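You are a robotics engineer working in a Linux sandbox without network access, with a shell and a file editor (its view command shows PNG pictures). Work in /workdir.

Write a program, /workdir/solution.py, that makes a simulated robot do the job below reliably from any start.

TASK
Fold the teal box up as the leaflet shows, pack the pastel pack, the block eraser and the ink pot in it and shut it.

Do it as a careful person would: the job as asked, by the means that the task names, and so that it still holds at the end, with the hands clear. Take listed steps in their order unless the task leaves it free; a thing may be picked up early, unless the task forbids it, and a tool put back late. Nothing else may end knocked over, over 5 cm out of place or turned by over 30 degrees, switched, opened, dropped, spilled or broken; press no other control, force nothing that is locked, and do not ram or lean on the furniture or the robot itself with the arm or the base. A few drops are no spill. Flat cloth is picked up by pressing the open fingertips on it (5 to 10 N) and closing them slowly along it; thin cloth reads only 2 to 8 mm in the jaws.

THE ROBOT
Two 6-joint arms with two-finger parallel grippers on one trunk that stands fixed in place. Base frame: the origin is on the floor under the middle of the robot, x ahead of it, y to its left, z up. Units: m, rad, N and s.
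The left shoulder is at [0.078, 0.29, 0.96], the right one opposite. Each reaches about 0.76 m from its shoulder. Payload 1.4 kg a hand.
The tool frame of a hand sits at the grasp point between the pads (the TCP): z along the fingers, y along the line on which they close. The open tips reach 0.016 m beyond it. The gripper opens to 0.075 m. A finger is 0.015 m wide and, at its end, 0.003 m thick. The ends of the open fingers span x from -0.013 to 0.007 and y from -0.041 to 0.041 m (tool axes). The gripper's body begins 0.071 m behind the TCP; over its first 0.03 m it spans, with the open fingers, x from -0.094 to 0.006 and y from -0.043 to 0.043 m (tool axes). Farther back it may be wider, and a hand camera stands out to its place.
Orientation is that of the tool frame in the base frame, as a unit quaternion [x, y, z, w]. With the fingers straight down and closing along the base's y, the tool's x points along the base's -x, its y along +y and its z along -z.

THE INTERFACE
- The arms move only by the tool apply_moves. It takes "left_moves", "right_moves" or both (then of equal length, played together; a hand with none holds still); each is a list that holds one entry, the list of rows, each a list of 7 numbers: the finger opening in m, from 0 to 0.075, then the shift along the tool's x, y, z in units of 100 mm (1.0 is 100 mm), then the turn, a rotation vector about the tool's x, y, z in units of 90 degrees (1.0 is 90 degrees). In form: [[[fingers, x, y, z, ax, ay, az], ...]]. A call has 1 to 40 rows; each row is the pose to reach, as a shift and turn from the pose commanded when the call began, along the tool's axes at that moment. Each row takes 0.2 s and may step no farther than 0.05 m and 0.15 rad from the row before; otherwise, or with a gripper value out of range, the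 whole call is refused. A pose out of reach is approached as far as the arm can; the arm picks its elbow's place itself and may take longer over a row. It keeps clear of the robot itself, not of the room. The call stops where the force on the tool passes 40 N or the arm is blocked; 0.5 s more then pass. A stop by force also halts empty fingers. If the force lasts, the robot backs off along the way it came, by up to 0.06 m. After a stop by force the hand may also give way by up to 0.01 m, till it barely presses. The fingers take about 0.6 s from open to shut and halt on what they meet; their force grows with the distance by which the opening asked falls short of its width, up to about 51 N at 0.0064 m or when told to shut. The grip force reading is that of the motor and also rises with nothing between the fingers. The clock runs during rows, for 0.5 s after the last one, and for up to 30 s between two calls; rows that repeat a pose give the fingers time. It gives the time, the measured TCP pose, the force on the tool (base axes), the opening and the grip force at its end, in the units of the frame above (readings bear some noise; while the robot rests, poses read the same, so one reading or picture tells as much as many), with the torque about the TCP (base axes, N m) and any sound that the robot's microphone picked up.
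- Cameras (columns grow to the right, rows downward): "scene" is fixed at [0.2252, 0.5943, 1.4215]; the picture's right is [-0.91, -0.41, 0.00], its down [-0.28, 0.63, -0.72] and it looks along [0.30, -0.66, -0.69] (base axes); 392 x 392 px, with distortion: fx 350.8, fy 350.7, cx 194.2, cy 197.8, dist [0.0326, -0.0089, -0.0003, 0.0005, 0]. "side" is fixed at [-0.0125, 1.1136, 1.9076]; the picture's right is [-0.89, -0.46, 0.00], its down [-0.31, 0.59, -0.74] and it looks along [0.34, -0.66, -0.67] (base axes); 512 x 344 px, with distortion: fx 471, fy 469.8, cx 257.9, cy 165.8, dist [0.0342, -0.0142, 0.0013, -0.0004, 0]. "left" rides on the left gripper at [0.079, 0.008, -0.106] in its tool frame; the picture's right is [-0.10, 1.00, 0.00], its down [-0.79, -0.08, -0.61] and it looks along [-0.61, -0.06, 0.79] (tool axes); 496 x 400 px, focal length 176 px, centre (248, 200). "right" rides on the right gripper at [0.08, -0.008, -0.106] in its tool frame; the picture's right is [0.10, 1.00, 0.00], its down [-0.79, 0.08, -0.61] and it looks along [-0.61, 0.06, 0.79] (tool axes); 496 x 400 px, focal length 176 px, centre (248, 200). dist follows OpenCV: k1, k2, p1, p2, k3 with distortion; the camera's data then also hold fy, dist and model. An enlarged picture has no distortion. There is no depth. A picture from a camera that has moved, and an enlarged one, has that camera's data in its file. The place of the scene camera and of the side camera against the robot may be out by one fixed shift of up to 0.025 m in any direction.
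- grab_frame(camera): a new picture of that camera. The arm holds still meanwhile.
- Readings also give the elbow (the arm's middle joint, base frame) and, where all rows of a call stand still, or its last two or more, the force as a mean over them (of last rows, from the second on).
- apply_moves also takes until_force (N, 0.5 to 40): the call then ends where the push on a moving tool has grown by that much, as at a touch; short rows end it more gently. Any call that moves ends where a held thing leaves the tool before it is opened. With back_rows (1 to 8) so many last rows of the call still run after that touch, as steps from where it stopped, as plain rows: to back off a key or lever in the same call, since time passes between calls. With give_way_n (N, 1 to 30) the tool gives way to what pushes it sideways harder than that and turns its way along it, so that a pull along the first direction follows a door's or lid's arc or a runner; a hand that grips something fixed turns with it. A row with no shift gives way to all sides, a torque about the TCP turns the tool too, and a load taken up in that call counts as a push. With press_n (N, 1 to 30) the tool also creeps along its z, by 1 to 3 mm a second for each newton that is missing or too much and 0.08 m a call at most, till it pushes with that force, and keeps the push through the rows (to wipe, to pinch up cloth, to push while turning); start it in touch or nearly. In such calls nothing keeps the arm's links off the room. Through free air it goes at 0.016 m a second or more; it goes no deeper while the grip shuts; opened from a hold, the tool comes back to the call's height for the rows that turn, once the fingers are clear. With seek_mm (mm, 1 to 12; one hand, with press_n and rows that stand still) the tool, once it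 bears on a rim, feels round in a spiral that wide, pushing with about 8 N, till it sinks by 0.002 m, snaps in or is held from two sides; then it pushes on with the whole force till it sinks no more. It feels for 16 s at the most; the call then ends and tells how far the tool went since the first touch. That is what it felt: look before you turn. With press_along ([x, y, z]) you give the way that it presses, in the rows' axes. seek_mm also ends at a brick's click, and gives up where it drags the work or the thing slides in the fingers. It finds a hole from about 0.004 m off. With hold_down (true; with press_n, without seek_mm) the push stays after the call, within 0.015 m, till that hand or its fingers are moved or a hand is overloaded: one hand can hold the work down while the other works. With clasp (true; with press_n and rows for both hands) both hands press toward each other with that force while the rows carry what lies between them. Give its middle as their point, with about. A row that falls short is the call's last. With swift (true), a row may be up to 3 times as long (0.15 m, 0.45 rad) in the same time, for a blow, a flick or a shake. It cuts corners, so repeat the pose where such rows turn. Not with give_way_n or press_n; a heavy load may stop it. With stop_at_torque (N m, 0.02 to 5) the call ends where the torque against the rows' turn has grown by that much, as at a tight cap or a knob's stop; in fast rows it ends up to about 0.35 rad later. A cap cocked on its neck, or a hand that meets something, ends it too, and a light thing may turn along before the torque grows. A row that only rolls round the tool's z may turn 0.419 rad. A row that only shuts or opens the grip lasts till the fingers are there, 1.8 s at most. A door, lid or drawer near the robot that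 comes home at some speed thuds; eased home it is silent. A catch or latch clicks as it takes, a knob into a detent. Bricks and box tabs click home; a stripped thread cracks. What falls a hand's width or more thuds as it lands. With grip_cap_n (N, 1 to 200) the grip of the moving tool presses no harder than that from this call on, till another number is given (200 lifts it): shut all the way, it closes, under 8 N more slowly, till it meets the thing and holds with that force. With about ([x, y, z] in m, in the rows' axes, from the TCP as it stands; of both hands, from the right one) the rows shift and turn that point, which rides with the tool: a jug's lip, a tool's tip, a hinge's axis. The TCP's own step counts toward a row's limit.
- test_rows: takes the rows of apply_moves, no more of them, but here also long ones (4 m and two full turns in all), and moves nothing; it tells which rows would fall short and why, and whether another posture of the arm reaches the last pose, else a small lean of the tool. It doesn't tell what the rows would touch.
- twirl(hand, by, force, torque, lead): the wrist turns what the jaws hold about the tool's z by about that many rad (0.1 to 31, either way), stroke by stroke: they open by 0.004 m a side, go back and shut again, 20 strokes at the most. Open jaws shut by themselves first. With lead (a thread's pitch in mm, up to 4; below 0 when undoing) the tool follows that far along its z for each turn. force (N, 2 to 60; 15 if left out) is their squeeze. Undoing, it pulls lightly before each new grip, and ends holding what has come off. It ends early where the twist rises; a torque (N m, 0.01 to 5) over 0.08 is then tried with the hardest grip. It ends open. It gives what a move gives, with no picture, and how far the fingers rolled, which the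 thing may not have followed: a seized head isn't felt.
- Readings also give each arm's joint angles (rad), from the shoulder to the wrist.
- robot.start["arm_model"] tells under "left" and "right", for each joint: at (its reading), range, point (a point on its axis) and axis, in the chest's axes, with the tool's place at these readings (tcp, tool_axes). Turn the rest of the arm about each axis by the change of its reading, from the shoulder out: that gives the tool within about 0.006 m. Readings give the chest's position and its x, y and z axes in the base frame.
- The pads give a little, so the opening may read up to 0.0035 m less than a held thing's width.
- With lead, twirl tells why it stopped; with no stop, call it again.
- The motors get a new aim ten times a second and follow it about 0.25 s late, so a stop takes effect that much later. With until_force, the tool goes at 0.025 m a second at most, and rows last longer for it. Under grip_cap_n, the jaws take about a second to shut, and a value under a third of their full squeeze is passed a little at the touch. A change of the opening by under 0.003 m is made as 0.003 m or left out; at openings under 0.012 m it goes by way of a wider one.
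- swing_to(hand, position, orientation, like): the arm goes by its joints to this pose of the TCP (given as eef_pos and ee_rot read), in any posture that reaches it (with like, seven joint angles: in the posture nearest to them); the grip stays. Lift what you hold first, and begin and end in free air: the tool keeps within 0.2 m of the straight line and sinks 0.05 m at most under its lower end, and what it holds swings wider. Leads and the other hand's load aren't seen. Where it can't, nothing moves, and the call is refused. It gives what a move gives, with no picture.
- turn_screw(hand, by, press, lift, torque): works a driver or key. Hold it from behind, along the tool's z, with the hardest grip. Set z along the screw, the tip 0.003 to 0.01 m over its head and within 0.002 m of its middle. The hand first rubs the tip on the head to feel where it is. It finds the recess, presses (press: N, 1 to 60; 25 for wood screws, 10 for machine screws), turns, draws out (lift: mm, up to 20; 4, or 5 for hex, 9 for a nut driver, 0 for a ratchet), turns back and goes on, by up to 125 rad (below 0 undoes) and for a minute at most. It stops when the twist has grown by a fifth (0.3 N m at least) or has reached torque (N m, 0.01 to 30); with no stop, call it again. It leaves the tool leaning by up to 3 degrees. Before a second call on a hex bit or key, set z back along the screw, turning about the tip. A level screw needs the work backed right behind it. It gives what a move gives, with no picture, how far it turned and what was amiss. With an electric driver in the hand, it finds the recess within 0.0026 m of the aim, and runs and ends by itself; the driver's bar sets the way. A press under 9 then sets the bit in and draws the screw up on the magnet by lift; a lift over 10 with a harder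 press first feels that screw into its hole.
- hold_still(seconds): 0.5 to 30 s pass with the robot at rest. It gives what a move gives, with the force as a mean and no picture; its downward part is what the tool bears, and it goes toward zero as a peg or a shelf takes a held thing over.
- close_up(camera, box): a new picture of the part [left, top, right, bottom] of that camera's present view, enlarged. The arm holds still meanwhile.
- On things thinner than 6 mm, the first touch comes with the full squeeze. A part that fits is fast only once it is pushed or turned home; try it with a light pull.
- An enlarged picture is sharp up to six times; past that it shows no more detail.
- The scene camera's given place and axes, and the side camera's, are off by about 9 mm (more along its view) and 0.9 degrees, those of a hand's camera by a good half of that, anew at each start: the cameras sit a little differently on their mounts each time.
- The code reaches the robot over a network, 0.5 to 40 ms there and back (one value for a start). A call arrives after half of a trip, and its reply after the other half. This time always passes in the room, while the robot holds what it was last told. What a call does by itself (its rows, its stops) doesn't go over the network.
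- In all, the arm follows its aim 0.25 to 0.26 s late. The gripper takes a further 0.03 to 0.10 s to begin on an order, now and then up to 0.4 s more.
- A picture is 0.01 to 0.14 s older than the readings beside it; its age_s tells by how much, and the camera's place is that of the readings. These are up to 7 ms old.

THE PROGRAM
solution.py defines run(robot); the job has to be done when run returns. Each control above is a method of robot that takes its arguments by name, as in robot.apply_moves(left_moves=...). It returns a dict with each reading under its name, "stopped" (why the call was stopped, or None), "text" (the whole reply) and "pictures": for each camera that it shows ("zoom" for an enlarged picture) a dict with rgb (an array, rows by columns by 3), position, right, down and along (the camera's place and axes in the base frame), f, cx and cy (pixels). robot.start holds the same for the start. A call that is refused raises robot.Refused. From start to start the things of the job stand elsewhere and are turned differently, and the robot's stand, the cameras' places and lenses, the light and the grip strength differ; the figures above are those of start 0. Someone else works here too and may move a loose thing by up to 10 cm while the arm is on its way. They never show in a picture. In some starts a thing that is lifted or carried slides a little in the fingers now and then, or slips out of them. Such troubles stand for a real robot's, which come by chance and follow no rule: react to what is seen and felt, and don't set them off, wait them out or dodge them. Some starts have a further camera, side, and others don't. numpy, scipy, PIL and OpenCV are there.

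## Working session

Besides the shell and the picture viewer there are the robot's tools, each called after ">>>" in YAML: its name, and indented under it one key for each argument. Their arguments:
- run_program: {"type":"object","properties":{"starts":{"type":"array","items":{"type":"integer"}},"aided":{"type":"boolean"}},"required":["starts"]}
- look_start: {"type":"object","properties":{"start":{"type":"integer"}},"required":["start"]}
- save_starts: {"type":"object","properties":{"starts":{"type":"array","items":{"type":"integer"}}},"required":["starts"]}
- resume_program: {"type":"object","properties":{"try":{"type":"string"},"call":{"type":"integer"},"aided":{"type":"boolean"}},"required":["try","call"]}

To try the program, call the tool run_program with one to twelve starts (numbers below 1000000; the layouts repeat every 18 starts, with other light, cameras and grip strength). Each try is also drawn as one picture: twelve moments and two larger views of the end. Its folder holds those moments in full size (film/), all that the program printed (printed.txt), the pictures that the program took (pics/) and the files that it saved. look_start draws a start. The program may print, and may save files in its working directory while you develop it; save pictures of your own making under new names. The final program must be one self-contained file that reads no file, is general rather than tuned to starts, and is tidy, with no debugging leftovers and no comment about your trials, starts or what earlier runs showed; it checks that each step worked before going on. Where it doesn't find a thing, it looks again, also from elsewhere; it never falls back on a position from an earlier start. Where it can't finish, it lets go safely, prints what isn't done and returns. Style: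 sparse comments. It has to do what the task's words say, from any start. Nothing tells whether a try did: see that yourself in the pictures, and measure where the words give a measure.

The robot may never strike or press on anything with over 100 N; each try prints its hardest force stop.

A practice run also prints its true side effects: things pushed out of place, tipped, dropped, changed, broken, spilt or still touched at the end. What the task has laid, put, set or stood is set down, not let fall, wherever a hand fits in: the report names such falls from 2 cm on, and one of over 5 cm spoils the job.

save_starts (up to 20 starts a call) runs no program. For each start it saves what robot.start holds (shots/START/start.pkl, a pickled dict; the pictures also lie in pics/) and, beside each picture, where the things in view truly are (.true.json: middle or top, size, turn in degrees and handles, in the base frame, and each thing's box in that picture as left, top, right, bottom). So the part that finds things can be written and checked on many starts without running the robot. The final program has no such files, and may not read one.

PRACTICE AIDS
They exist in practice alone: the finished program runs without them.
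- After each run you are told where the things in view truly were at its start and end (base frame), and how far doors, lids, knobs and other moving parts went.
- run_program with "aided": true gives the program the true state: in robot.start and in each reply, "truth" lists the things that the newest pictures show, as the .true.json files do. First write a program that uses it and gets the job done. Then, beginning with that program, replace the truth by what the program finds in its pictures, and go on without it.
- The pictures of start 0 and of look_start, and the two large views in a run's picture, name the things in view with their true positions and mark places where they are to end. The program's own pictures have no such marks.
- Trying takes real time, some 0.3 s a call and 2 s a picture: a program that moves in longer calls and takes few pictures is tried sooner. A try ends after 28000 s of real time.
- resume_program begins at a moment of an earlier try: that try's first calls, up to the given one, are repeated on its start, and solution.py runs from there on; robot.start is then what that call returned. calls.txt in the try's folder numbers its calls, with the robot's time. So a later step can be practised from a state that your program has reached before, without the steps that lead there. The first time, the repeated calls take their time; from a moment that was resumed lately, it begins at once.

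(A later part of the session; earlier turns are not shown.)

>>> run_program:
  starts: [18,25,32,33,34,35,19,20,22,27,30,26]
  aided: true

```text
start 18: the program ran to its end; ended at 1043 s after 500 calls; force stops 0; side effects: none; picture: runs/063_start18/film.png
truly, at the start (base frame, m): teal box middle [0.411, 0.104, 0.741], turned -85.0 degrees; pastel pack middle [0.433, -0.11, 0.748], turned -36.0 degrees; teal box inside top [0.413, 0.104, 0.743], turned -85.0 degrees; block eraser middle [0.319, -0.12, 0.748], turned 38.0 degrees; ink pot middle [0.638, -0.056, 0.755], turned 167.0 degrees; teal box wall top middle [0.301, 0.094, 0.741], turned to -0.0 degrees (shut 90.0, open 0.0); teal box front wall middle [0.326, 0.096, 0.741], turned to -0.0 degrees (shut 90.0, open 0.0); teal box inner wall middle [0.276, 0.092, 0.741], turned to 0.0 degrees (shut 90.0, open 0.0); teal box right front ear middle [0.334, -0.026, 0.741], turned to -0.0 degrees (shut 90.0, open 0.0); teal box left front ear middle [0.313, 0.219, 0.741], turned to -0.0 degrees (shut 90.0, open 0.0); teal box left side middle [0.4, 0.227, 0.741], turned to 0.0 degrees (shut 90.0, open 0.0); teal box right side middle [0.422, -0.019, 0.741], turned to 0.0 degrees (shut 90.0, open 0.0); teal box back wall middle [0.496, 0.111, 0.741], turned to -0.0 degrees (shut 90.0, open 0.0); teal box left back ear middle [0.485, 0.234, 0.741], turned to 0.0 degrees (shut 90.0, open 0.0); teal box right back ear middle [0.506, -0.011, 0.741], turned to 0.0 degrees (shut 90.0, open 0.0); teal box lid middle [0.577, 0.118, 0.741], turned to -0.0 degrees (shut 90.0, open 0.0)
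truly, at the end (base frame, m): teal box middle [0.346, 0.103, 0.741], turned -86.0 degrees; pastel pack middle [0.351, 0.054, 0.751], turned 4.0 degrees; teal box inside top [0.348, 0.103, 0.743], turned -86.0 degrees; block eraser middle [0.351, 0.135, 0.751], turned 4.0 degrees; ink pot middle [0.31, 0.131, 0.758], turned 94.0 degrees; folded red t-shirt middle [0.445, 0.42, 0.771], turned -89.0 degrees; folded red t-shirt middle [0.455, 0.424, 0.75], turned -91.0 degrees; teal box left lid wing middle [0.344, 0.2, 0.77], turned to 88.2 degrees (shut 90.0, open 0.0); teal box left side middle [0.339, 0.204, 0.763], turned to 89.2 degrees (shut 90.0, open 0.0); teal box left front ear middle [0.28, 0.173, 0.763], turned to 89.5 degrees (shut 90.0, open 0.0); teal box left back ear middle [0.402, 0.184, 0.763], turned to 89.3 degrees (shut 90.0, open 0.0); teal box wall top middle [0.286, 0.098, 0.785], turned to 85.8 degrees (shut 90.0, open 0.0); teal box lid middle [0.354, 0.103, 0.786], turned to 91.4 degrees (shut 90.0, open 0.0); teal box lid flap middle [0.294, 0.099, 0.771], turned to 87.7 degrees (shut 90.0, open 0.0); teal box inner wall middle [0.289, 0.099, 0.764], turned to 93.3 degrees (shut 90.0, open 0.0); teal box front wall middle [0.282, 0.098, 0.763], turned to 89.3 degrees (shut 90.0, open 0.0)
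truly, parts that move: teal box wall top turns from 90 (shut) to 0 (open) degrees: -0 at the start, -0 to 93.7 on the way, 85.8 at the end; teal box front wall turns from 90 (shut) to 0 (open) degrees: -0 at the start, -0 to 91.5 on the way, 89.3 at the end; teal box inner wall turns from 90 (shut) to 0 (open) degrees: 0 at the start, 0 to 110 on the way, 93.3 at the end; teal box right front ear turns from 90 (shut) to 0 (open) degrees: -0 at the start, -1.9 to 144.4 on the way, 89.5 at the end; teal box left front ear turns from 90 (shut) to 0 (open) degrees: -0 at the start, -0.1 to 146.8 on the way, 89.5 at the end; teal box left side turns from 90 (shut) to 0 (open) degrees: 0 at the start, 0 to 134.1 on the way, 89.2 at the end; teal box right side turns from 90 (shut) to 0 (open) degrees: 0 at the start, 0 to 135.3 on the way, 89 at the end; teal box back wall turns from 90 (shut) to 0 (open) degrees: -0 at the start, -0.5 to 90.6 on the way, 86.9 at the end
The box is folded, packed and shut.

start 25: the program ran to its end; ended at 941 s after 459 calls; force stops 0; side effects: none; picture: runs/063_start25/film.png
truly, at the start (base frame, m): teal box middle [0.362, 0.113, 0.741], turned -115.0 degrees; pastel pack middle [0.26, -0.142, 0.748], turned 105.0 degrees; teal box inside top [0.364, 0.112, 0.743], turned -115.0 degrees; block eraser middle [0.543, -0.131, 0.748], turned 146.0 degrees; ink pot middle [0.404, -0.105, 0.755], turned 149.0 degrees; teal box front wall middle [0.284, 0.149, 0.741], turned to -0.0 degrees (shut 90.0, open 0.0); teal box left side middle [0.414, 0.225, 0.741], turned to 0.0 degrees (shut 90.0, open 0.0); teal box wall top middle [0.262, 0.159, 0.741], turned to -0.0 degrees (shut 90.0, open 0.0); teal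 box left front ear middle [0.334, 0.261, 0.741], turned to -0.0 degrees (shut 90.0, open 0.0); teal box inner wall middle [0.24, 0.17, 0.741], turned to 0.0 degrees (shut 90.0, open 0.0); teal box back wall middle [0.44, 0.077, 0.741], turned to -0.0 degrees (shut 90.0, open 0.0); teal box left back ear middle [0.491, 0.189, 0.741], turned to 0.0 degrees (shut 90.0, open 0.0); teal box right side middle [0.31, 0.001, 0.741], turned to 0.0 degrees (shut 90.0, open 0.0); teal box right front ear middle [0.231, 0.038, 0.741], turned to -0.0 degrees (shut 90.0, open 0.0); teal box lid middle [0.513, 0.043, 0.741], turned to -0.0 degrees (shut 90.0, open 0.0); teal box right back ear middle [0.388, -0.034, 0.741], turned to 0.0 degrees (shut 90.0, open 0.0)
truly, at the end (base frame, m): teal box middle [0.369, 0.094, 0.741], turned -88.0 degrees; pastel pack middle [0.368, 0.046, 0.751], turned -179.0 degrees; teal box inside top [0.371, 0.094, 0.743], turned -88.0 degrees; block eraser middle [0.389, 0.125, 0.751], turned 166.0 degrees; ink pot middle [0.345, 0.126, 0.758], turned 61.0 degrees; folded red t-shirt middle [0.395, 0.42, 0.771], turned -89.0 degrees; folded red t-shirt middle [0.405, 0.425, 0.75], turned -91.0 degrees; teal box left side middle [0.366, 0.196, 0.763], turned to 89.1 degrees (shut 90.0, open 0.0); teal box left lid wing middle [0.371, 0.191, 0.769], turned to 90.2 degrees (shut 90.0, open 0.0); teal box left front ear middle [0.306, 0.167, 0.763], turned to 89.5 degrees (shut 90.0, open 0.0); teal box left back ear middle [0.428, 0.173, 0.763], turned to 89.3 degrees (shut 90.0, open 0.0); teal box wall top middle [0.308, 0.092, 0.785], turned to 87.7 degrees (shut 90.0, open 0.0); teal box lid flap middle [0.317, 0.092, 0.768], turned to 86.7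 degrees (shut 90.0, open 0.0); teal box lid middle [0.377, 0.094, 0.785], turned to 92.6 degrees (shut 90.0, open 0.0); teal box front wall middle [0.305, 0.092, 0.763], turned to 89.3 degrees (shut 90.0, open 0.0); teal box inner wall middle [0.312, 0.092, 0.764], turned to 91.4 degrees (shut 90.0, open 0.0)
truly, parts that move: teal box front wall turns from 90 (shut) to 0 (open) degrees: -0 at the start, -0 to 91.5 on the way, 89.3 at the end; teal box left side turns from 90 (shut) to 0 (open) degrees: 0 at the start, 0 to 131.7 on the way, 89.1 at the end; teal box wall top turns from 90 (shut) to 0 (open) degrees: -0 at the start, -0 to 95.1 on the way, 87.7 at the end; teal box left front ear turns from 90 (shut) to 0 (open) degrees: -0 at the start, -0 to 145.7 on the way, 89.5 at the end; teal box inner wall turns from 90 (shut) to 0 (open) degrees: 0 at the start, 0 to 109.8 on the way, 91.4 at the end; teal box back wall turns from 90 (shut) to 0 (open) degrees: -0 at the start, -0.5 to 90.6 on the way, 87 at the end; teal box left back ear turns from 90 (shut) to 0 (open) degrees: 0 at the start, 0 to 146.5 on the way, 89.3 at the end; teal box right side turns from 90 (shut) to 0 (open) degrees: 0 at the start, 0 to 135.7 on the way, 89 at the end
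The box is folded, packed and shut.

start 32: the program ran to its end; ended at 997 s after 463 calls; force stops 0; side effects: none; picture: runs/063_start32/film.png
truly, at the start (base frame, m): teal box middle [0.446, 0.194, 0.741], turned -60.0 degrees; pastel pack middle [0.291, 0.002, 0.748], turned 13.0 degrees; teal box inside top [0.447, 0.195, 0.743], turned -60.0 degrees; block eraser middle [0.358, -0.025, 0.748], turned 165.0 degrees; ink pot middle [0.472, -0.02, 0.755], turned 28.0 degrees; teal box inner wall middle [0.329, 0.127, 0.741], turned to 0.0 degrees (shut 90.0, open 0.0); teal box wall top middle [0.35, 0.139, 0.741], turned to -0.0 degrees (shut 90.0, open 0.0); teal box front wall middle [0.372, 0.152, 0.741], turned to -0.0 degrees (shut 90.0, open 0.0); teal box left front ear middle [0.309, 0.258, 0.741], turned to -0.0 degrees (shut 90.0, open 0.0); teal box right front ear middle [0.431, 0.044, 0.741], turned to -0.0 degrees (shut 90.0, open 0.0); teal box left side middle [0.385, 0.301, 0.741], turned to 0.0 degrees (shut 90.0, open 0.0); teal box right side middle [0.507, 0.087, 0.741], turned to 0.0 degrees (shut 90.0, open 0.0); teal box back wall middle [0.52, 0.237, 0.741], turned to -0.0 degrees (shut 90.0, open 0.0); teal box left back ear middle [0.459, 0.343, 0.741], turned to 0.0 degrees (shut 90.0, open 0.0); teal box right back ear middle [0.581, 0.13, 0.741], turned to 0.0 degrees (shut 90.0, open 0.0); teal box lid middle [0.59, 0.277, 0.741], turned to -0.0 degrees (shut 90.0, open 0.0)
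truly, at the end (base frame, m): teal box middle [0.366, 0.093, 0.741], turned -90.0 degrees; pastel pack middle [0.366, 0.043, 0.751], turned -90.0 degrees; teal box inside top [0.368, 0.093, 0.743], turned -90.0 degrees; block eraser middle [0.39, 0.104, 0.751], turned 165.0 degrees; ink pot middle [0.355, 0.155, 0.758], turned 89.0 degrees; folded red t-shirt middle [0.445, 0.52, 0.771], turned -89.0 degrees; teal box left lid wing middle [0.371, 0.19, 0.769], turned to 91.1 degrees (shut 90.0, open 0.0); teal box left side middle [0.367, 0.195, 0.763], turned to 89.8 degrees (shut 90.0, open 0.0); folded red t-shirt middle [0.455, 0.525, 0.75], turned -91.0 degrees; teal box left front ear middle [0.306, 0.168, 0.763], turned to 89.5 degrees (shut 90.0, open 0.0); teal box left back ear middle [0.428, 0.17, 0.763], turned to 89.3 degrees (shut 90.0, open 0.0); teal box wall top middle [0.305, 0.094, 0.785], turned to 86.7 degrees (shut 90.0, open 0.0); teal box lid middle [0.374, 0.093, 0.785], turned to 92.4 degrees (shut 90.0, open 0.0); teal box lid flap middle [0.314, 0.094, 0.768], turned to 86.9 degrees (shut 90.0, open 0.0); teal box inner wall middle [0.309, 0.094, 0.764], turned to 92.3 degrees (shut 90.0, open 0.0); teal box front wall middle [0.302, 0.094, 0.763], turned to 89.3 degrees (shut 90.0, open 0.0)
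truly, parts that move: teal box inner wall turns from 90 (shut) to 0 (open) degrees: 0 at the start, 0 to 109.9 on the way, 92.3 at the end; teal box wall top turns from 90 (shut) to 0 (open) degrees: -0 at the start, -0 to 95.3 on the way, 86.7 at the end; teal box front wall turns from 90 (shut) to 0 (open) degrees: -0 at the start, -0 to 91.5 on the way, 89.3 at the end; teal box left front ear turns from 90 (shut) to 0 (open) degrees: -0 at the start, -0 to 144.9 on the way, 89.5 at the end; teal box right front ear turns from 90 (shut) to 0 (open) degrees: -0 at the start, -2.4 to 144.7 on the way, 89.5 at the end; teal box left side turns from 90 (shut) to 0 (open) degrees: 0 at the start, 0 to 133.8 on the way, 89.8 at the end; teal box right side turns from 90 (shut) to 0 (open) degrees: 0 at the start, 0 to 135.5 on the way, 89 at the end; teal box back wall turns from 90 (shut) to 0 (open) degrees: -0 at the start, -1 to 90.6 on the way, 87 at the end
The box is folded, packed and shut.

start 33: the program ran to its end; ended at 1234 s after 548 calls; force stops 1, the hardest at 40 N; side effects: none; picture: runs/063_start33/film.png
truly, at the start (base frame, m): teal box middle [0.399, 0.13, 0.741], turned -80.0 degrees; pastel pack middle [0.305, -0.082, 0.748], turned -77.0 degrees; teal box inside top [0.401, 0.13, 0.743], turned -80.0 degrees; block eraser middle [0.453, -0.114, 0.748], turned 121.0 degrees; ink pot middle [0.527, -0.081, 0.755], turned 158.0 degrees; teal box left side middle [0.377, 0.251, 0.741], turned to 0.0 degrees (shut 90.0, open 0.0); teal box left front ear middle [0.29, 0.235, 0.741], turned to -0.0 degrees (shut 90.0, open 0.0); teal box front wall middle [0.315, 0.114, 0.741], turned to -0.0 degrees (shut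 90.0, open 0.0); teal box wall top middle [0.29, 0.11, 0.741], turned to -0.0 degrees (shut 90.0, open 0.0); teal box inner wall middle [0.266, 0.105, 0.741], turned to 0.0 degrees (shut 90.0, open 0.0); teal box left back ear middle [0.461, 0.266, 0.741], turned to 0.0 degrees (shut 90.0, open 0.0); teal box back wall middle [0.483, 0.145, 0.741], turned to -0.0 degrees (shut 90.0, open 0.0); teal box right side middle [0.421, 0.009, 0.741], turned to 0.0 degrees (shut 90.0, open 0.0); teal box right front ear middle [0.335, -0.007, 0.741], turned to -0.0 degrees (shut 90.0, open 0.0); folded red t-shirt middle [0.395, 0.42, 0.771], turned -89.0 degrees; teal box left lid wing middle [0.545, 0.271, 0.741], turned to 0.0 degrees (shut 90.0, open 0.0)
truly, at the end (base frame, m): teal box middle [0.353, 0.109, 0.742], turned -89.0 degrees; pastel pack middle [0.305, -0.082, 0.748], turned -77.0 degrees; teal box inside top [0.354, 0.109, 0.743], turned -89.0 degrees; block eraser middle [0.453, -0.114, 0.748], turned 121.0 degrees; ink pot middle [0.527, -0.101, 0.755], turned 174.0 degrees; folded red t-shirt middle [0.395, 0.421, 0.771], turned -89.0 degrees; folded red t-shirt middle [0.405, 0.424, 0.75], turned -91.0 degrees; teal box left side middle [0.351, 0.215, 0.763], turned to 79.1 degrees (shut 90.0, open 0.0); teal box left front ear middle [0.289, 0.187, 0.768], turned to 86.3 degrees (shut 90.0, open 0.0); teal box left back ear middle [0.414, 0.192, 0.767], turned to 84.9 degrees (shut 90.0, open 0.0); teal box inner wall middle [0.231, 0.107, 0.78], turned to 18.4 degrees (shut 90.0, open 0.0); teal box wall top middle [0.246, 0.108, 0.761], turned to 13.1 degrees (shut 90.0, open 0.0); teal box front wall middle [0.269, 0.108, 0.75], turned to 23.7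 degrees (shut 90.0, open 0.0); teal box left lid wing middle [0.52, 0.225, 0.742], turned to 0.2 degrees (shut 90.0, open 0.0); painting t-shirt middle [0.467, 0.674, 0.766], its own corners (two of the hem, then the upper outer ends) [[0.485, 0.666, 0.741], [0.451, 0.725, 0.741], [0.429, 0.761, 0.745], [0.533, 0.601, 0.741]], the middle of its top edge [0.467, 0.789, 0.741], 24% lying open; teal box back wall middle [0.438, 0.11, 0.742], turned to -0.2 degrees (shut 90.0, open 0.0)
truly, parts that move: teal box left side turns from 90 (shut) to 0 (open) degrees: 0 at the start, 0 to 135.1 on the way, 79.1 at the end; teal box left front ear turns from 90 (shut) to 0 (open) degrees: -0 at the start, -1.7 to 145.7 on the way, 86.3 at the end; teal box front wall turns from 90 (shut) to 0 (open) degrees: -0 at the start, -0 to 92.8 on the way, 23.7 at the end; teal box wall top turns from 90 (shut) to 0 (open) degrees: -0 at the start, -1.6 to 92.9 on the way, 13.1 at the end; teal box inner wall turns from 90 (shut) to 0 (open) degrees: 0 at the start, -0.5 to 110.6 on the way, 18.4 at the end; teal box left back ear turns from 90 (shut) to 0 (open) degrees: 0 at the start, -1.7 to 147.5 on the way, 84.9 at the end; teal box back wall turns from 90 (shut) to 0 (open) degrees: -0 at the start, -0.6 to 6.2 on the way, -0.2 at the end; teal box right side turns from 90 (shut) to 0 (open) degrees: 0 at the start, 0 to 129.8 on the way, 63 at the end
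Setback while trying to fold in the right back ear: a move was cut short.
Setback while trying to roll in the front wall: the box is not seen where it should be.
Setback while trying to roll in the front wall: the inner wall does not go down.
Stopped: could not roll in the front wall. Not done: roll in the front wall, fold in the left wing, fold in the right wing, raise the back wall, fold in the flap, pack the things, shut the lid.

start 34: the program ran to its end; ended at 1018 s after 445 calls; force stops 0; side effects: none; picture: runs/063_start34/film.png
truly, at the start (base frame, m): teal box middle [0.284, 0.128, 0.741], turned -83.0 degrees; pastel pack middle [0.255, -0.095, 0.748], turned -92.0 degrees; teal box inside top [0.285, 0.128, 0.743], turned -83.0 degrees; block eraser middle [0.361, -0.113, 0.748], turned 58.0 degrees; ink pot middle [0.473, -0.073, 0.755], turned -172.0 degrees; teal box back wall middle [0.369, 0.138, 0.741], turned to -0.0 degrees (shut 90.0, open 0.0); teal box front wall middle [0.198, 0.118, 0.741], turned to -0.0 degrees (shut 90.0, open 0.0); teal box right side middle [0.298, 0.005, 0.741], turned to 0.0 degrees (shut 90.0, open 0.0); teal box right back ear middle [0.382, 0.015, 0.741], turned to 0.0 degrees (shut 90.0, open 0.0); teal box left side middle [0.27, 0.25, 0.741], turned to 0.0 degrees (shut 90.0, open 0.0); teal box wall top middle [0.174, 0.115, 0.741], turned to -0.0 degrees (shut 90.0, open 0.0); teal box lid middle [0.449, 0.147, 0.741], turned to -0.0 degrees (shut 90.0, open 0.0); teal box left back ear middle [0.354, 0.26, 0.741], turned to 0.0 degrees (shut 90.0, open 0.0); teal box inner wall middle [0.149, 0.112, 0.741], turned to -0.0 degrees (shut 90.0, open 0.0); teal box right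 front ear middle [0.21, -0.005, 0.741], turned to -0.0 degrees (shut 90.0, open 0.0); teal box left front ear middle [0.182, 0.24, 0.741], turned to -0.0 degrees (shut 90.0, open 0.0)
truly, at the end (base frame, m): teal box middle [0.363, 0.184, 0.741], turned -91.0 degrees; pastel pack middle [0.362, 0.133, 0.751], turned 0.0 degrees; teal box inside top [0.365, 0.184, 0.743], turned -91.0 degrees; block eraser middle [0.386, 0.214, 0.751], turned 104.0 degrees; ink pot middle [0.327, 0.204, 0.758], turned -90.0 degrees; folded red t-shirt middle [0.395, 0.42, 0.771], turned -89.0 degrees; teal box left side middle [0.365, 0.286, 0.763], turned to 88.9 degrees (shut 90.0, open 0.0); teal box left front ear middle [0.303, 0.259, 0.763], turned to 89.5 degrees (shut 90.0, open 0.0); folded red t-shirt middle [0.405, 0.424, 0.75], turned -91.0 degrees; teal box left lid wing middle [0.498, 0.279, 0.822], turned to 89.6 degrees (shut 90.0, open 0.0); teal box wall top middle [0.302, 0.185, 0.785], turned to 87.0 degrees (shut 90.0, open 0.0); teal box left back ear middle [0.427, 0.261, 0.763], turned to 84.6 degrees (shut 90.0, open 0.0); teal box inner wall middle [0.306, 0.185, 0.764], turned to 92.1 degrees (shut 90.0, open 0.0); teal box front wall middle [0.299, 0.185, 0.763], turned to 89.3 degrees (shut 90.0, open 0.0); teal box back wall middle [0.444, 0.183, 0.756], turned to 41.0 degrees (shut 90.0, open 0.0); teal box lid middle [0.505, 0.182, 0.808], turned to -0.5 degrees (shut 90.0, open 0.0)
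truly, parts that move: teal box back wall turns from 90 (shut) to 0 (open) degrees: -0 at the start, -0.7 to 90.5 on the way, 41 at the end; teal box front wall turns from 90 (shut) to 0 (open) degrees: -0 at the start, -0 to 91.5 on the way, 89.3 at the end; teal box right side turns from 90 (shut) to 0 (open) degrees: 0 at the start, 0 to 136 on the way, 89.5 at the end; teal box right back ear turns from 90 (shut) to 0 (open) degrees: 0 at the start, -3.3 to 145.7 on the way, 85.7 at the end; teal box left side turns from 90 (shut) to 0 (open) degrees: 0 at the start, 0 to 133.5 on the way, 88.9 at the end; teal box wall top turns from 90 (shut) to 0 (open) degrees: -0 at the start, -0 to 96.4 on the way, 87 at the end; teal box lid turns from 90 (shut) to 0 (open) degrees: -0 at the start, -0.5 to 6.5 on the way, -0.5 at the end; teal box left back ear turns from 90 (shut) to 0 (open) degrees: 0 at the start, 0 to 142.9 on the way, 84.6 at the end
Setback while trying to pack the things: no hand reaches.
Setback while trying to pack the things: no hand reaches.
Setback while trying to pack the things: no hand reaches.
Setback while trying to pack the things: no hand reaches.
Setback while trying to pack the things: no hand reaches.
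Setback while trying to pack the things: no hand reaches.
Setback while trying to pack the things: no hand reaches.
Setback while trying to pack the things: no hand reaches.
Setback while trying to pack the things: no hand reaches.
Stopped: could not pack the things. Not done: pack the things, shut the lid.

start 35: the program ran to its end; ended at 970 s after 445 calls; force stops 0; side effects: none; picture: runs/063_start35/film.png
truly, at the start (base frame, m): teal box middle [0.391, 0.117, 0.741], turned -77.0 degrees; pastel pack middle [0.288, -0.115, 0.748], turned 97.0 degrees; teal box inside top [0.393, 0.117, 0.743], turned -77.0 degrees; block eraser middle [0.521, -0.116, 0.748], turned -92.0 degrees; ink pot middle [0.432, -0.088, 0.755], turned -40.0 degrees; teal box left front ear middle [0.277, 0.216, 0.741], turned to -0.0 degrees (shut 90.0, open 0.0); teal box front wall middle [0.308, 0.097, 0.741], turned to -0.0 degrees (shut 90.0, open 0.0); teal box wall top middle [0.283, 0.091, 0.741], turned to -0.0 degrees (shut 90.0, open 0.0); teal box inner wall middle [0.26, 0.086, 0.741], turned to 0.0 degrees (shut 90.0, open 0.0); teal box left side middle [0.362, 0.237, 0.741], turned to 0.0 degrees (shut 90.0, open 0.0); teal box left back ear middle [0.445, 0.256, 0.741], turned to 0.0 degrees (shut 90.0, open 0.0); teal box back wall middle [0.474, 0.137, 0.741], turned to -0.0 degrees (shut 90.0, open 0.0); teal box right front ear middle [0.334, -0.023, 0.741], turned to -0.0 degrees (shut 90.0, open 0.0); teal box right side middle [0.419, -0.003, 0.741], turned to 0.0 degrees (shut 90.0, open 0.0); folded red t-shirt middle [0.395, 0.42, 0.771], turned -89.0 degrees; teal box right back ear middle [0.502, 0.017, 0.741], turned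 to 0.0 degrees (shut 90.0, open 0.0)
truly, at the end (base frame, m): teal box middle [0.365, 0.091, 0.741], turned -93.0 degrees; pastel pack middle [0.363, 0.042, 0.751], turned 177.0 degrees; teal box inside top [0.367, 0.091, 0.743], turned -93.0 degrees; folded red t-shirt middle [0.395, 0.42, 0.771], turned -89.0 degrees; folded red t-shirt middle [0.405, 0.424, 0.75], turned -91.0 degrees; teal box left lid wing middle [0.374, 0.187, 0.77], turned to 90.5 degrees (shut 90.0, open 0.0); teal box left side middle [0.37, 0.192, 0.763], turned to 89.2 degrees (shut 90.0, open 0.0); teal box left front ear middle [0.308, 0.168, 0.763], turned to 89.5 degrees (shut 90.0, open 0.0); teal box left back ear middle [0.43, 0.165, 0.763], turned to 89.3 degrees (shut 90.0, open 0.0); teal box wall top middle [0.304, 0.093, 0.785], turned to 83.6 degrees (shut 90.0, open 0.0); teal box lid flap middle [0.313, 0.093, 0.769], turned to 87.2 degrees (shut 90.0, open 0.0); teal box lid middle [0.372, 0.09, 0.785], turned to 92.0 degrees (shut 90.0, open 0.0); teal box inner wall middle [0.308, 0.093, 0.764], turned to 95.4 degrees (shut 90.0, open 0.0); teal box front wall middle [0.301, 0.093, 0.763], turned to 89.3 degrees (shut 90.0, open 0.0); painting t-shirt middle [0.467, 0.674, 0.766], its own corners (two of the hem, then the upper outer ends) [[0.485, 0.666, 0.741], [0.451, 0.725, 0.741], [0.429, 0.761, 0.745], [0.533, 0.601, 0.741]], the middle of its top edge [0.467, 0.789, 0.741], 24% lying open; teal box back wall middle [0.43, 0.088, 0.763], turned to 87.0 degrees (shut 90.0, open 0.0)
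truly, parts that move: teal box left front ear turns from 90 (shut) to 0 (open) degrees: -0 at the start, -0 to 144 on the way, 89.5 at the end; teal box front wall turns from 90 (shut) to 0 (open) degrees: -0 at the start, -0 to 91.5 on the way, 89.3 at the end; teal box wall top turns from 90 (shut) to 0 (open) degrees: -0 at the start, -0 to 93.6 on the way, 83.6 at the end; teal box inner wall turns from 90 (shut) to 0 (open) degrees: 0 at the start, 0 to 110.6 on the way, 95.4 at the end; teal box left side turns from 90 (shut) to 0 (open) degrees: 0 at the start, 0 to 132.6 on the way, 89.2 at the end; teal box left back ear turns from 90 (shut) to 0 (open) degrees: 0 at the start, 0 to 147.6 on the way, 89.3 at the end; teal box back wall turns from 90 (shut) to 0 (open) degrees: -0 at the start, -0.5 to 90.6 on the way, 87 at the end; teal box right front ear turns from 90 (shut) to 0 (open) degrees: -0 at the start, -0 to 146.3 on the way, 89.5 at the end
Setback while trying to fold in the right wing: a move was cut short.
The box is folded, packed and shut.

start 19: the program ran to its end; ended at 1226 s after 526 calls; force stops 0; side effects: none; picture: runs/063_start19/film.png
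truly, at the start (base frame, m): teal box middle [0.458, 0.07, 0.741], turned -98.0 degrees; pastel pack middle [0.592, -0.158, 0.748], turned 8.0 degrees; teal box inside top [0.459, 0.07, 0.743], turned -98.0 degrees; block eraser middle [0.444, -0.137, 0.748], turned -69.0 degrees; ink pot middle [0.689, -0.136, 0.755], turned -34.0 degrees; teal box inner wall middle [0.324, 0.088, 0.741], turned to 0.0 degrees (shut 90.0, open 0.0); teal box wall top middle [0.348, 0.085, 0.741], turned to -0.0 degrees (shut 90.0, open 0.0); teal box front wall middle [0.373, 0.081, 0.741], turned to -0.0 degrees (shut 90.0, open 0.0); teal box left front ear middle [0.387, 0.204, 0.741], turned to -0.0 degrees (shut 90.0, open 0.0); teal box right front ear middle [0.354, -0.04, 0.741], turned to -0.0 degrees (shut 90.0, open 0.0); teal box left side middle [0.474, 0.192, 0.741], turned to 0.0 degrees (shut 90.0, open 0.0); teal box right side middle [0.441, -0.052, 0.741], turned to 0.0 degrees (shut 90.0, open 0.0); teal box back wall middle [0.543, 0.059, 0.741], turned to -0.0 degrees (shut 90.0, open 0.0); teal box left back ear middle [0.558, 0.181, 0.741], turned to 0.0 degrees (shut 90.0, open 0.0); teal box right back ear middle [0.526, -0.063, 0.741], turned to 0.0 degrees (shut 90.0, open 0.0); folded red t-shirt middle [0.495, 0.37, 0.771], turned -89.0 degrees
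truly, at the end (base frame, m): teal box middle [0.374, 0.134, 0.741], turned -88.0 degrees; pastel pack middle [0.375, 0.083, 0.751], turned 2.0 degrees; teal box inside top [0.375, 0.134, 0.743], turned -88.0 degrees; block eraser middle [0.386, 0.158, 0.751], turned -72.0 degrees; ink pot middle [0.729, -0.121, 0.755], turned -28.0 degrees; teal box left side middle [0.37, 0.235, 0.763], turned to 88.9 degrees (shut 90.0, open 0.0); teal box left front ear middle [0.31, 0.206, 0.763], turned to 89.5 degrees (shut 90.0, open 0.0); folded red t-shirt middle [0.495, 0.37, 0.771], turned -89.0 degrees; folded red t-shirt middle [0.505, 0.374, 0.75], turned -91.0 degrees; teal box left back ear middle [0.433, 0.213, 0.763], turned to 87.3 degrees (shut 90.0, open 0.0); teal box left lid wing middle [0.511, 0.236, 0.815], turned to 89.5 degrees (shut 90.0, open 0.0); teal box wall top middle [0.313, 0.131, 0.785], turned to 88.3 degrees (shut 90.0, open 0.0); teal box front wall middle [0.309, 0.131, 0.763], turned to 89.3 degrees (shut 90.0, open 0.0); teal box inner wall middle [0.317, 0.132, 0.764], turned to 90.7 degrees (shut 90.0, open 0.0); teal box back wall middle [0.455, 0.137, 0.754], turned to 35.5 degrees (shut 90.0, open 0.0); teal box lid middle [0.521, 0.139, 0.8], turned to -0.6 degrees (shut 90.0, open 0.0)
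truly, parts that move: teal box inner wall turns from 90 (shut) to 0 (open) degrees: 0 at the start, 0 to 110.4 on the way, 90.7 at the end; teal box wall top turns from 90 (shut) to 0 (open) degrees: -0 at the start, -0 to 96.2 on the way, 88.3 at the end; teal box front wall turns from 90 (shut) to 0 (open) degrees: -0 at the start, -0 to 91.5 on the way, 89.3 at the end; teal box left front ear turns from 90 (shut) to 0 (open) degrees: -0 at the start, -0 to 143.6 on the way, 89.5 at the end; teal box right front ear turns from 90 (shut) to 0 (open) degrees: -0 at the start, -2.1 to 143.3 on the way, 89.5 at the end; teal box left side turns from 90 (shut) to 0 (open) degrees: 0 at the start, 0 to 131.3 on the way, 88.9 at the end; teal box right side turns from 90 (shut) to 0 (open) degrees: 0 at the start, 0 to 135.4 on the way, 89.1 at the end; teal box back wall turns from 90 (shut) to 0 (open) degrees: -0 at the start, -0.8 to 79.7 on the way, 35.5 at the end
Setback while trying to pack the things: no hand reaches.
Setback while trying to pack the things: no hand reaches.
Setback while trying to pack the things: no hand reaches.
Setback while trying to pack the things: no hand reaches.
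Setback while trying to pack the things: no hand reaches.
Setback while trying to pack the things: no hand reaches.
Setback while trying to pack the things: no hand reaches.
Setback while trying to pack the things: no hand reaches.
Stopped: could not pack the things. Not done: pack the things, shut the lid.

start 20: the program ran to its end; ended at 996 s after 483 calls; force stops 0; side effects: none; picture: runs/063_start20/film.png
truly, at the start (base frame, m): teal box middle [0.408, 0.099, 0.741], turned -61.0 degrees; pastel pack middle [0.295, -0.119, 0.748], turned -59.0 degrees; teal box inside top [0.41, 0.1, 0.743], turned -61.0 degrees; block eraser middle [0.523, -0.106, 0.748], turned -145.0 degrees; ink pot middle [0.588, -0.108, 0.755], turned -59.0 degrees; teal box front wall middle [0.334, 0.057, 0.741], turned to -0.0 degrees (shut 90.0, open 0.0); teal box left front ear middle [0.271, 0.163, 0.741], turned to -0.0 degrees (shut 90.0, open 0.0); teal box wall top middle [0.312, 0.045, 0.741], turned to -0.0 degrees (shut 90.0, open 0.0); teal box inner wall middle [0.291, 0.033, 0.741], turned to 0.0 degrees (shut 90.0, open 0.0); teal box left side middle [0.348, 0.206, 0.741], turned to 0.0 degrees (shut 90.0, open 0.0); teal box back wall middle [0.483, 0.141, 0.741], turned to -0.0 degrees (shut 90.0, open 0.0); teal box left back ear middle [0.422, 0.248, 0.741], turned to 0.0 degrees (shut 90.0, open 0.0); teal box right front ear middle [0.392, -0.051, 0.741], turned to -0.0 degrees (shut 90.0, open 0.0); teal box right side middle [0.469, -0.008, 0.741], turned to 0.0 degrees (shut 90.0, open 0.0); teal box right back ear middle [0.543, 0.034, 0.741], turned to 0.0 degrees (shut 90.0, open 0.0); teal box lid middle [0.553, 0.181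, 0.741], turned to -0.0 degrees (shut 90.0, open 0.0)
truly, at the end (base frame, m): teal box middle [0.367, 0.094, 0.741], turned -93.0 degrees; pastel pack middle [0.364, 0.046, 0.751], turned -3.0 degrees; teal box inside top [0.369, 0.094, 0.743], turned -93.0 degrees; block eraser middle [0.389, 0.122, 0.751], turned 162.0 degrees; ink pot middle [0.342, 0.149, 0.758], turned -92.0 degrees; folded red t-shirt middle [0.445, 0.42, 0.771], turned -89.0 degrees; folded red t-shirt middle [0.455, 0.425, 0.75], turned -91.0 degrees; teal box left side middle [0.372, 0.196, 0.763], turned to 89.7 degrees (shut 90.0, open 0.0); teal box left lid wing middle [0.376, 0.19, 0.769], turned to 91.0 degrees (shut 90.0, open 0.0); teal box left front ear middle [0.31, 0.171, 0.763], turned to 89.5 degrees (shut 90.0, open 0.0); teal box left back ear middle [0.432, 0.168, 0.763], turned to 89.3 degrees (shut 90.0, open 0.0); teal box wall top middle [0.306, 0.097, 0.785], turned to 88.3 degrees (shut 90.0, open 0.0); teal box lid flap middle [0.314, 0.096, 0.768], turned to 86.7 degrees (shut 90.0, open 0.0); teal box front wall middle [0.303, 0.097, 0.763], turned to 89.3 degrees (shut 90.0, open 0.0); teal box inner wall middle [0.31, 0.097, 0.764], turned to 90.8 degrees (shut 90.0, open 0.0); teal box lid middle [0.374, 0.094, 0.785], turned to 92.7 degrees (shut 90.0, open 0.0)
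truly, parts that move: teal box front wall turns from 90 (shut) to 0 (open) degrees: -0 at the start, -0 to 91.5 on the way, 89.3 at the end; teal box left front ear turns from 90 (shut) to 0 (open) degrees: -0 at the start, -2.5 to 145.1 on the way, 89.5 at the end; teal box wall top turns from 90 (shut) to 0 (open) degrees: -0 at the start, -0 to 95.6 on the way, 88.3 at the end; teal box inner wall turns from 90 (shut) to 0 (open) degrees: 0 at the start, 0 to 110.5 on the way, 90.8 at the end; teal box left side turns from 90 (shut) to 0 (open) degrees: 0 at the start, 0 to 135.6 on the way, 89.7 at the end; teal box back wall turns from 90 (shut) to 0 (open) degrees: -0 at the start, -0.7 to 90.6 on the way, 87 at the end; teal box left back ear turns from 90 (shut) to 0 (open) degrees: 0 at the start, -2.5 to 145.9 on the way, 89.3 at the end; teal box right front ear turns from 90 (shut) to 0 (open) degrees: -0 at the start, -2.2 to 144.4 on the way, 89.5 at the end
The box is folded, packed and shut.

start 22: the program ran to its end; ended at 687 s after 321 calls; force stops 0; side effects: none; picture: runs/063_start22/film.png
truly, at the start (base frame, m): teal box middle [0.5, 0.12, 0.741], turned -74.0 degrees; pastel pack middle [0.429, -0.11, 0.748], turned -114.0 degrees; teal box inside top [0.501, 0.12, 0.743], turned -74.0 degrees; block eraser middle [0.705, -0.044, 0.748], turned -92.0 degrees; ink pot middle [0.622, -0.057, 0.755], turned -64.0 degrees; teal box inner wall middle [0.37, 0.083, 0.741], turned to 0.0 degrees (shut 90.0, open 0.0); teal box left front ear middle [0.382, 0.214, 0.741], turned to -0.0 degrees (shut 90.0, open 0.0); teal box wall top middle [0.393, 0.09, 0.741], turned to -0.0 degrees (shut 90.0, open 0.0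); teal box front wall middle [0.417, 0.096, 0.741], turned to -0.0 degrees (shut 90.0, open 0.0); teal box left side middle [0.466, 0.238, 0.741], turned to 0.0 degrees (shut 90.0, open 0.0); teal box right front ear middle [0.448, -0.023, 0.741], turned to -0.0 degrees (shut 90.0, open 0.0); teal box left back ear middle [0.548, 0.261, 0.741], turned to 0.0 degrees (shut 90.0, open 0.0); teal box right side middle [0.533, 0.001, 0.741], turned to 0.0 degrees (shut 90.0, open 0.0); teal box back wall middle [0.582, 0.143, 0.741], turned to -0.0 degrees (shut 90.0, open 0.0); folded red t-shirt middle [0.545, 0.42, 0.771], turned -89.0 degrees; teal box right back ear middle [0.615, 0.024, 0.741], turned to 0.0 degrees (shut 90.0, open 0.0)
truly, at the end (base frame, m): teal box middle [0.43, 0.132, 0.742], turned -85.0 degrees; pastel pack middle [0.429, -0.11, 0.748], turned -114.0 degrees; teal box inside top [0.431, 0.132, 0.743], turned -85.0 degrees; block eraser middle [0.705, -0.044, 0.748], turned -92.0 degrees; ink pot middle [0.622, -0.057, 0.755], turned -64.0 degrees; teal box left front ear middle [0.358, 0.206, 0.769], turned to 83.3 degrees (shut 90.0, open 0.0); teal box left side middle [0.42, 0.238, 0.763], turned to 76.7 degrees (shut 90.0, open 0.0); folded red t-shirt middle [0.545, 0.42, 0.771], turned -89.0 degrees; teal box left back ear middle [0.486, 0.221, 0.768], turned to 81.6 degrees (shut 90.0, open 0.0); folded red t-shirt middle [0.555, 0.424, 0.75], turned -91.0 degrees; teal box inner wall middle [0.295, 0.119, 0.741], turned to -0.5 degrees (shut 90.0, open 0.0); teal box wall top middle [0.319, 0.121, 0.742], turned to -0.7 degrees (shut 90.0, open 0.0); teal box front wall middle [0.344, 0.124, 0.742], turned to 0.1 degrees (shut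 90.0, open 0.0); teal box left lid wing middle [0.587, 0.26, 0.742], turned to 0.3 degrees (shut 90.0, open 0.0); teal box right front ear middle [0.374, 0.045, 0.769], turned to 83.6 degrees (shut 90.0, open 0.0); teal box back wall middle [0.515, 0.14, 0.742], turned to -0.1 degrees (shut 90.0, open 0.0)
truly, parts that move: teal box inner wall turns from 90 (shut) to 0 (open) degrees: 0 at the start, -0.5 to 0 on the way, -0.5 at the end; teal box left front ear turns from 90 (shut) to 0 (open) degrees: -0 at the start, -2.1 to 145.3 on the way, 83.3 at the end; teal box wall top turns from 90 (shut) to 0 (open) degrees: -0 at the start, -0.7 to -0 on the way, -0.7 at the end; teal box front wall turns from 90 (shut) to 0 (open) degrees: -0 at the start, -0.2 to 12 on the way, 0.1 at the end; teal box left side turns from 90 (shut) to 0 (open) degrees: 0 at the start, 0 to 135.4 on the way, 76.7 at the end; teal box right front ear turns from 90 (shut) to 0 (open) degrees: -0 at the start, -3.8 to 144.9 on the way, 83.6 at the end; teal box left back ear turns from 90 (shut) to 0 (open) degrees: 0 at the start, -2.1 to 145.2 on the way, 81.6 at the end; teal box right side turns from 90 (shut) to 0 (open) degrees: 0 at the start, 0 to 136.2 on the way, 74.6 at the end
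Stopped: could not roll in the front wall. Not done: roll in the front wall, fold in the left wing, fold in the right wing, raise the back wall, fold in the flap, pack the things, shut the lid.

start 27: the program ran to its end; ended at 1488 s after 630 calls; force stops 0; side effects: none; picture: runs/063_start27/film.png
truly, at the start (base frame, m): teal box middle [0.346, -0.006, 0.741], turned -104.0 degrees; pastel pack middle [0.305, -0.228, 0.748], turned -155.0 degrees; teal box inside top [0.348, -0.007, 0.743], turned -104.0 degrees; block eraser middle [0.383, -0.197, 0.748], turned -40.0 degrees; ink pot middle [0.463, -0.232, 0.755], turned -175.0 degrees; teal box front wall middle [0.263, 0.014, 0.741], turned to -0.0 degrees (shut 90.0, open 0.0); teal box wall top middle [0.239, 0.02, 0.741], turned to -0.0 degrees (shut 90.0, open 0.0); teal box inner wall middle [0.215, 0.026, 0.741], turned to -0.0 degrees (shut 90.0, open 0.0); teal box left front ear middle [0.29, 0.134, 0.741], turned to -0.0 degrees (shut 90.0, open 0.0); teal box left side middle [0.376, 0.113, 0.741], turned to 0.0 degrees (shut 90.0, open 0.0); teal box right front ear middle [0.231, -0.105, 0.741], turned to -0.0 degrees (shut 90.0, open 0.0); teal box back wall middle [0.429, -0.027, 0.741], turned to -0.0 degrees (shut 90.0, open 0.0); teal box left back ear middle [0.458, 0.093, 0.741], turned to 0.0 degrees (shut 90.0, open 0.0); teal box right side middle [0.317, -0.126, 0.741], turned to 0.0 degrees (shut 90.0, open 0.0); teal box right back ear middle [0.399, -0.146, 0.741], turned to 0.0 degrees (shut 90.0, open 0.0); teal box lid middle [0.508, -0.046, 0.741], turned to -0.0 degrees (shut 90.0, open 0.0)
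truly, at the end (base frame, m): teal box middle [0.334, 0.092, 0.741], turned -80.0 degrees; pastel pack middle [0.345, 0.049, 0.751], turned -170.0 degrees; teal box inside top [0.335, 0.093, 0.743], turned -80.0 degrees; block eraser middle [0.346, 0.131, 0.751], turned -35.0 degrees; ink pot middle [0.302, 0.132, 0.758], turned 174.0 degrees; folded red t-shirt middle [0.444, 0.329, 0.771], turned -88.0 degrees; teal box left lid wing middle [0.418, 0.211, 0.824], turned to 71.0 degrees (shut 90.0, open 0.0); folded red t-shirt middle [0.456, 0.332, 0.75], turned -89.0 degrees; teal box left side middle [0.316, 0.193, 0.763], turned to 88.8 degrees (shut 90.0, open 0.0); teal box left back ear middle [0.381, 0.18, 0.763], turned to 87.0 degrees (shut 90.0, open 0.0); teal box left front ear middle [0.26, 0.155, 0.764], turned to 89.5 degrees (shut 90.0, open 0.0); teal box lid flap middle [0.452, 0.113, 0.885], turned to 64.9 degrees (shut 90.0, open 0.0); painting t-shirt middle [0.517, 0.574, 0.766], its own corners (two of the hem, then the upper outer ends) [[0.535, 0.566, 0.741], [0.501, 0.625, 0.741], [0.479, 0.661, 0.745], [0.583, 0.501, 0.741]], the middle of its top edge [0.517, 0.689, 0.741], 24% lying open; teal box lid middle [0.45, 0.113, 0.817], turned to 49.3 degrees (shut 90.0, open 0.0); teal box wall top middle [0.273, 0.082, 0.785], turned to 86.2 degrees (shut 90.0, open 0.0); teal box inner wall middle [0.277, 0.082, 0.764], turned to 92.9 degrees (shut 90.0, open 0.0)
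truly, parts that move: teal box front wall turns from 90 (shut) to 0 (open) degrees: -0 at the start, -0 to 91.5 on the way, 89.3 at the end; teal box wall top turns from 90 (shut) to 0 (open) degrees: -0 at the start, -0 to 97.5 on the way, 86.2 at the end; teal box inner wall turns from 90 (shut) to 0 (open) degrees: -0 at the start, -0 to 110.2 on the way, 92.9 at the end; teal box left front ear turns from 90 (shut) to 0 (open) degrees: -0 at the start, -1.4 to 145.6 on the way, 89.5 at the end; teal box left side turns from 90 (shut) to 0 (open) degrees: 0 at the start, 0 to 135 on the way, 88.8 at the end; teal box right front ear turns from 90 (shut) to 0 (open) degrees: -0 at the start, -2.3 to 146.7 on the way, 89.5 at the end; teal box back wall turns from 90 (shut) to 0 (open) degrees: -0 at the start, -0.8 to 90.6 on the way, 25.8 at the end; teal box left back ear turns from 90 (shut) to 0 (open) degrees: 0 at the start, -1.4 to 147.1 on the way, 87 at the end
Setback while trying to shut the lid: the box is not seen where it should be.
Setback while trying to shut the lid: the box is not seen where it should be.
Setback while trying to shut the lid: the hand is held back.
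Setback while trying to shut the lid: the box was not found.
Setback while trying to shut the lid: the box was not found.
Setback while trying to shut the lid: the box was not found.
Setback while trying to shut the lid: the box was not found.
Setback while trying to shut the lid: the box was not found.
Stopped: could not shut the lid. Not done: shut the lid.

start 30: the program ran to its end; ended at 443 s after 201 calls; force stops 0; side effects: none; picture: runs/063_start30/film.png
truly, at the start (base frame, m): teal box middle [0.433, 0.058, 0.742], turned 87.0 degrees; pastel pack middle [0.268, -0.112, 0.748], turned 77.0 degrees; teal box inside top [0.432, 0.058, 0.743], turned 87.0 degrees; block eraser middle [0.353, -0.169, 0.748], turned 7.0 degrees; ink pot middle [0.378, -0.236, 0.755], turned 95.0 degrees; teal box lid middle [0.267, 0.068, 0.742], turned to 0.1 degrees (shut 90.0, open 0.0); teal box lid flap middle [0.191, 0.073, 0.742], turned to -0.0 degrees (shut 90.0, open 0.0); teal box back wall middle [0.348, 0.063, 0.742], turned to -0.0 degrees (shut 90.0, open 0.0); teal box right lid wing middle [0.272, 0.181, 0.742], turned to 0.0 degrees (shut 90.0, open 0.0); teal box left lid wing middle [0.258, -0.045, 0.742], turned to 0.0 degrees (shut 90.0, open 0.0); teal box right back ear middle [0.356, 0.186, 0.742], turned to 0.0 degrees (shut 90.0, open 0.0); teal box left back ear middle [0.341, -0.06, 0.742], turned to 0.0 degrees (shut 90.0, open 0.0); teal box right side middle [0.441, 0.181, 0.742], turned to -0.0 degrees (shut 90.0, open 0.0); teal box left side middle [0.426, -0.065, 0.742], turned to -0.0 degrees (shut 90.0, open 0.0); folded red t-shirt middle [0.345, 0.32, 0.771], turned -89.0 degrees; folded red t-shirt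 middle [0.355, 0.324, 0.75], turned -91.0 degrees
truly, at the end (base frame, m): teal box middle [0.33, 0.117, 0.742], turned -90.0 degrees; pastel pack middle [0.268, -0.113, 0.748], turned 77.0 degrees; teal box inside top [0.331, 0.117, 0.743], turned -90.0 degrees; block eraser middle [0.353, -0.169, 0.748], turned 7.0 degrees; ink pot middle [0.378, -0.236, 0.755], turned 95.0 degrees; folded red t-shirt middle [0.338, 0.334, 0.771], turned -87.0 degrees; folded red t-shirt middle [0.353, 0.336, 0.75], turned -90.0 degrees; teal box left front ear middle [0.242, 0.222, 0.763], turned to 0.2 degrees (shut 90.0, open 0.0); teal box left side middle [0.329, 0.222, 0.763], turned to 79.8 degrees (shut 90.0, open 0.0); painting t-shirt middle [0.417, 0.574, 0.766], its own corners (two of the hem, then the upper outer ends) [[0.435, 0.566, 0.741], [0.401, 0.625, 0.741], [0.379, 0.661, 0.745], [0.483, 0.501, 0.741]], the middle of its top edge [0.417, 0.689, 0.741], 24% lying open; teal box left back ear middle [0.415, 0.223, 0.762], turned to -0.7 degrees (shut 90.0, open 0.0); teal box left lid wing middle [0.499, 0.23, 0.742], turned to 0.1 degrees (shut 90.0, open 0.0); teal box front wall middle [0.244, 0.117, 0.742], turned to 0.7 degrees (shut 90.0, open 0.0); teal box wall top middle [0.219, 0.116, 0.742], turned to 1.2 degrees (shut 90.0, open 0.0); teal box inner wall middle [0.195, 0.116, 0.743], turned to 1.3 degrees (shut 90.0, open 0.0); teal box back wall middle [0.416, 0.117, 0.741], turned to -0.0 degrees (shut 90.0, open 0.0)
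truly, parts that move: teal box lid turns from 90 (shut) to 0 (open) degrees: 0.1 at the start, -0 to 0.3 on the way, 0.2 at the end; teal box lid flap turns from 90 (shut) to 0 (open) degrees: -0 at the start, -0 to -0 on the way, 0 at the end; teal box back wall turns from 90 (shut) to 0 (open) degrees: -0 at the start, -0.5 to -0 on the way, -0 at the end; teal box right lid wing turns from 90 (shut) to 0 (open) degrees: 0 at the start, 0 to 0.1 on the way, 0.1 at the end; teal box left lid wing turns from 90 (shut) to 0 (open) degrees: 0 at the start, 0 to 0.1 on the way, 0.1 at the end; teal box right back ear turns from 90 (shut) to 0 (open) degrees: 0 at the start, -0.6 to 145.8 on the way, 83.6 at the end; teal box left back ear turns from 90 (shut) to 0 (open) degrees: 0 at the start, -1.4 to 0 on the way, -0.7 at the end; teal box right side turns from 90 (shut) to 0 (open) degrees: -0 at the start, -0 to 134.5 on the way, 79.6 at the end
Setback while trying to fold in the right front ear: no hand reaches.
Setback while trying to fold in the right front ear: no hand reaches.
Setback while trying to fold in the right front ear: no hand reaches.
Setback while trying to fold in the right front ear: no hand reaches.
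Setback while trying to fold in the right front ear: no hand reaches.
Setback while trying to fold in the right front ear: no hand reaches.
Setback while trying to fold in the right front ear: no hand reaches.
Setback while trying to fold in the right front ear: no hand reaches.
Setback while trying to fold in the right front ear: no hand reaches.
Stopped: could not fold in the right front ear. Not done: fold in the right front ear, fold in the left back ear, fold in the left front ear, roll in the front wall, fold in the left wing, fold in the right wing, raise the back wall, fold in the flap, pack the things, shut the lid.

start 26: the program ran to its end; ended at 1038 s after 487 calls; force stops 0; side effects: none; picture: runs/063_start26/film.png
truly, at the start (base frame, m): teal box middle [0.493, 0.11, 0.742], turned 109.0 degrees; pastel pack middle [0.267, -0.105, 0.748], turned -75.0 degrees; teal box inside top [0.491, 0.11, 0.743], turned 109.0 degrees; block eraser middle [0.416, -0.108, 0.748], turned -75.0 degrees; ink pot middle [0.491, -0.092, 0.755], turned -27.0 degrees; teal box lid middle [0.336, 0.056, 0.742], turned to 0.1 degrees (shut 90.0, open 0.0); teal box right lid wing middle [0.296, 0.161, 0.742], turned to 0.0 degrees (shut 90.0, open 0.0); teal box lid flap middle [0.264, 0.031, 0.742], turned to -0.0 degrees (shut 90.0, open 0.0); teal box back wall middle [0.412, 0.082, 0.742], turned to -0.0 degrees (shut 90.0, open 0.0); teal box right back ear middle [0.372, 0.198, 0.742], turned to 0.0 degrees (shut 90.0, open 0.0); teal box left lid wing middle [0.37, -0.052, 0.742], turned to 0.0 degrees (shut 90.0, open 0.0); teal box right side middle [0.452, 0.227, 0.742], turned to -0.0 degrees (shut 90.0, open 0.0); teal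 box left back ear middle [0.453, -0.034, 0.742], turned to 0.0 degrees (shut 90.0, open 0.0); teal box left side middle [0.533, -0.006, 0.742], turned to -0.0 degrees (shut 90.0, open 0.0); teal box front wall middle [0.574, 0.139, 0.742], turned to -0.1 degrees (shut 90.0, open 0.0); teal box right front ear middle [0.535, 0.255, 0.742], turned to -0.0 degrees (shut 90.0, open 0.0)
truly, at the end (base frame, m): teal box middle [0.354, 0.105, 0.741], turned -89.0 degrees; pastel pack middle [0.353, 0.055, 0.751], turned 1.0 degrees; teal box inside top [0.355, 0.105, 0.743], turned -89.0 degrees; block eraser middle [0.364, 0.124, 0.751], turned -73.0 degrees; ink pot middle [0.336, 0.158, 0.758], turned 54.0 degrees; folded red t-shirt middle [0.395, 0.42, 0.771], turned -89.0 degrees; folded red t-shirt middle [0.405, 0.424, 0.75], turned -91.0 degrees; teal box left lid wing middle [0.356, 0.203, 0.769], turned to 87.4 degrees (shut 90.0, open 0.0); teal box left side middle [0.352, 0.207, 0.763], turned to 89.5 degrees (shut 90.0, open 0.0); teal box left front ear middle [0.292, 0.179, 0.763], turned to 89.5 degrees (shut 90.0, open 0.0); teal box left back ear middle [0.414, 0.183, 0.763], turned to 89.3 degrees (shut 90.0, open 0.0); teal box wall top middle [0.293, 0.104, 0.785], turned to 85.0 degrees (shut 90.0, open 0.0); teal box lid middle [0.361, 0.105, 0.785], turned to 91.9 degrees (shut 90.0, open 0.0); teal box lid flap middle [0.301, 0.104, 0.769], turned to 87.5 degrees (shut 90.0, open 0.0); teal box inner wall middle [0.296, 0.104, 0.764], turned to 94.0 degrees (shut 90.0, open 0.0); teal box front wall middle [0.289, 0.104, 0.763], turned to 89.3 degrees (shut 90.0, open 0.0)
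truly, parts that move: teal box lid turns from 90 (shut) to 0 (open) degrees: 0.1 at the start, -0.6 to 91.9 on the way, 91.9 at the end; teal box right lid wing turns from 90 (shut) to 0 (open) degrees: 0 at the start, 0 to 153.1 on the way, 90.6 at the end; teal box lid flap turns from 90 (shut) to 0 (open) degrees: -0 at the start, -0 to 117.7 on the way, 87.5 at the end; teal box back wall turns from 90 (shut) to 0 (open) degrees: -0 at the start, -0.7 to 90.6 on the way, 87.3 at the end; teal box right back ear turns from 90 (shut) to 0 (open) degrees: 0 at the start, -1.1 to 148.1 on the way, 89.3 at the end; teal box left lid wing turns from 90 (shut) to 0 (open) degrees: 0 at the start, 0 to 147.1 on the way, 87.4 at the end; teal box right side turns from 90 (shut) to 0 (open) degrees: -0 at the start, -0 to 134.7 on the way, 89 at the end; teal box left back ear turns from 90 (shut) to 0 (open) degrees: 0 at the start, -2.1 to 147 on the way, 89.3 at the end
Setback while trying to fold in the right wing: a move was cut short.
The box is folded, packed and shut.
```

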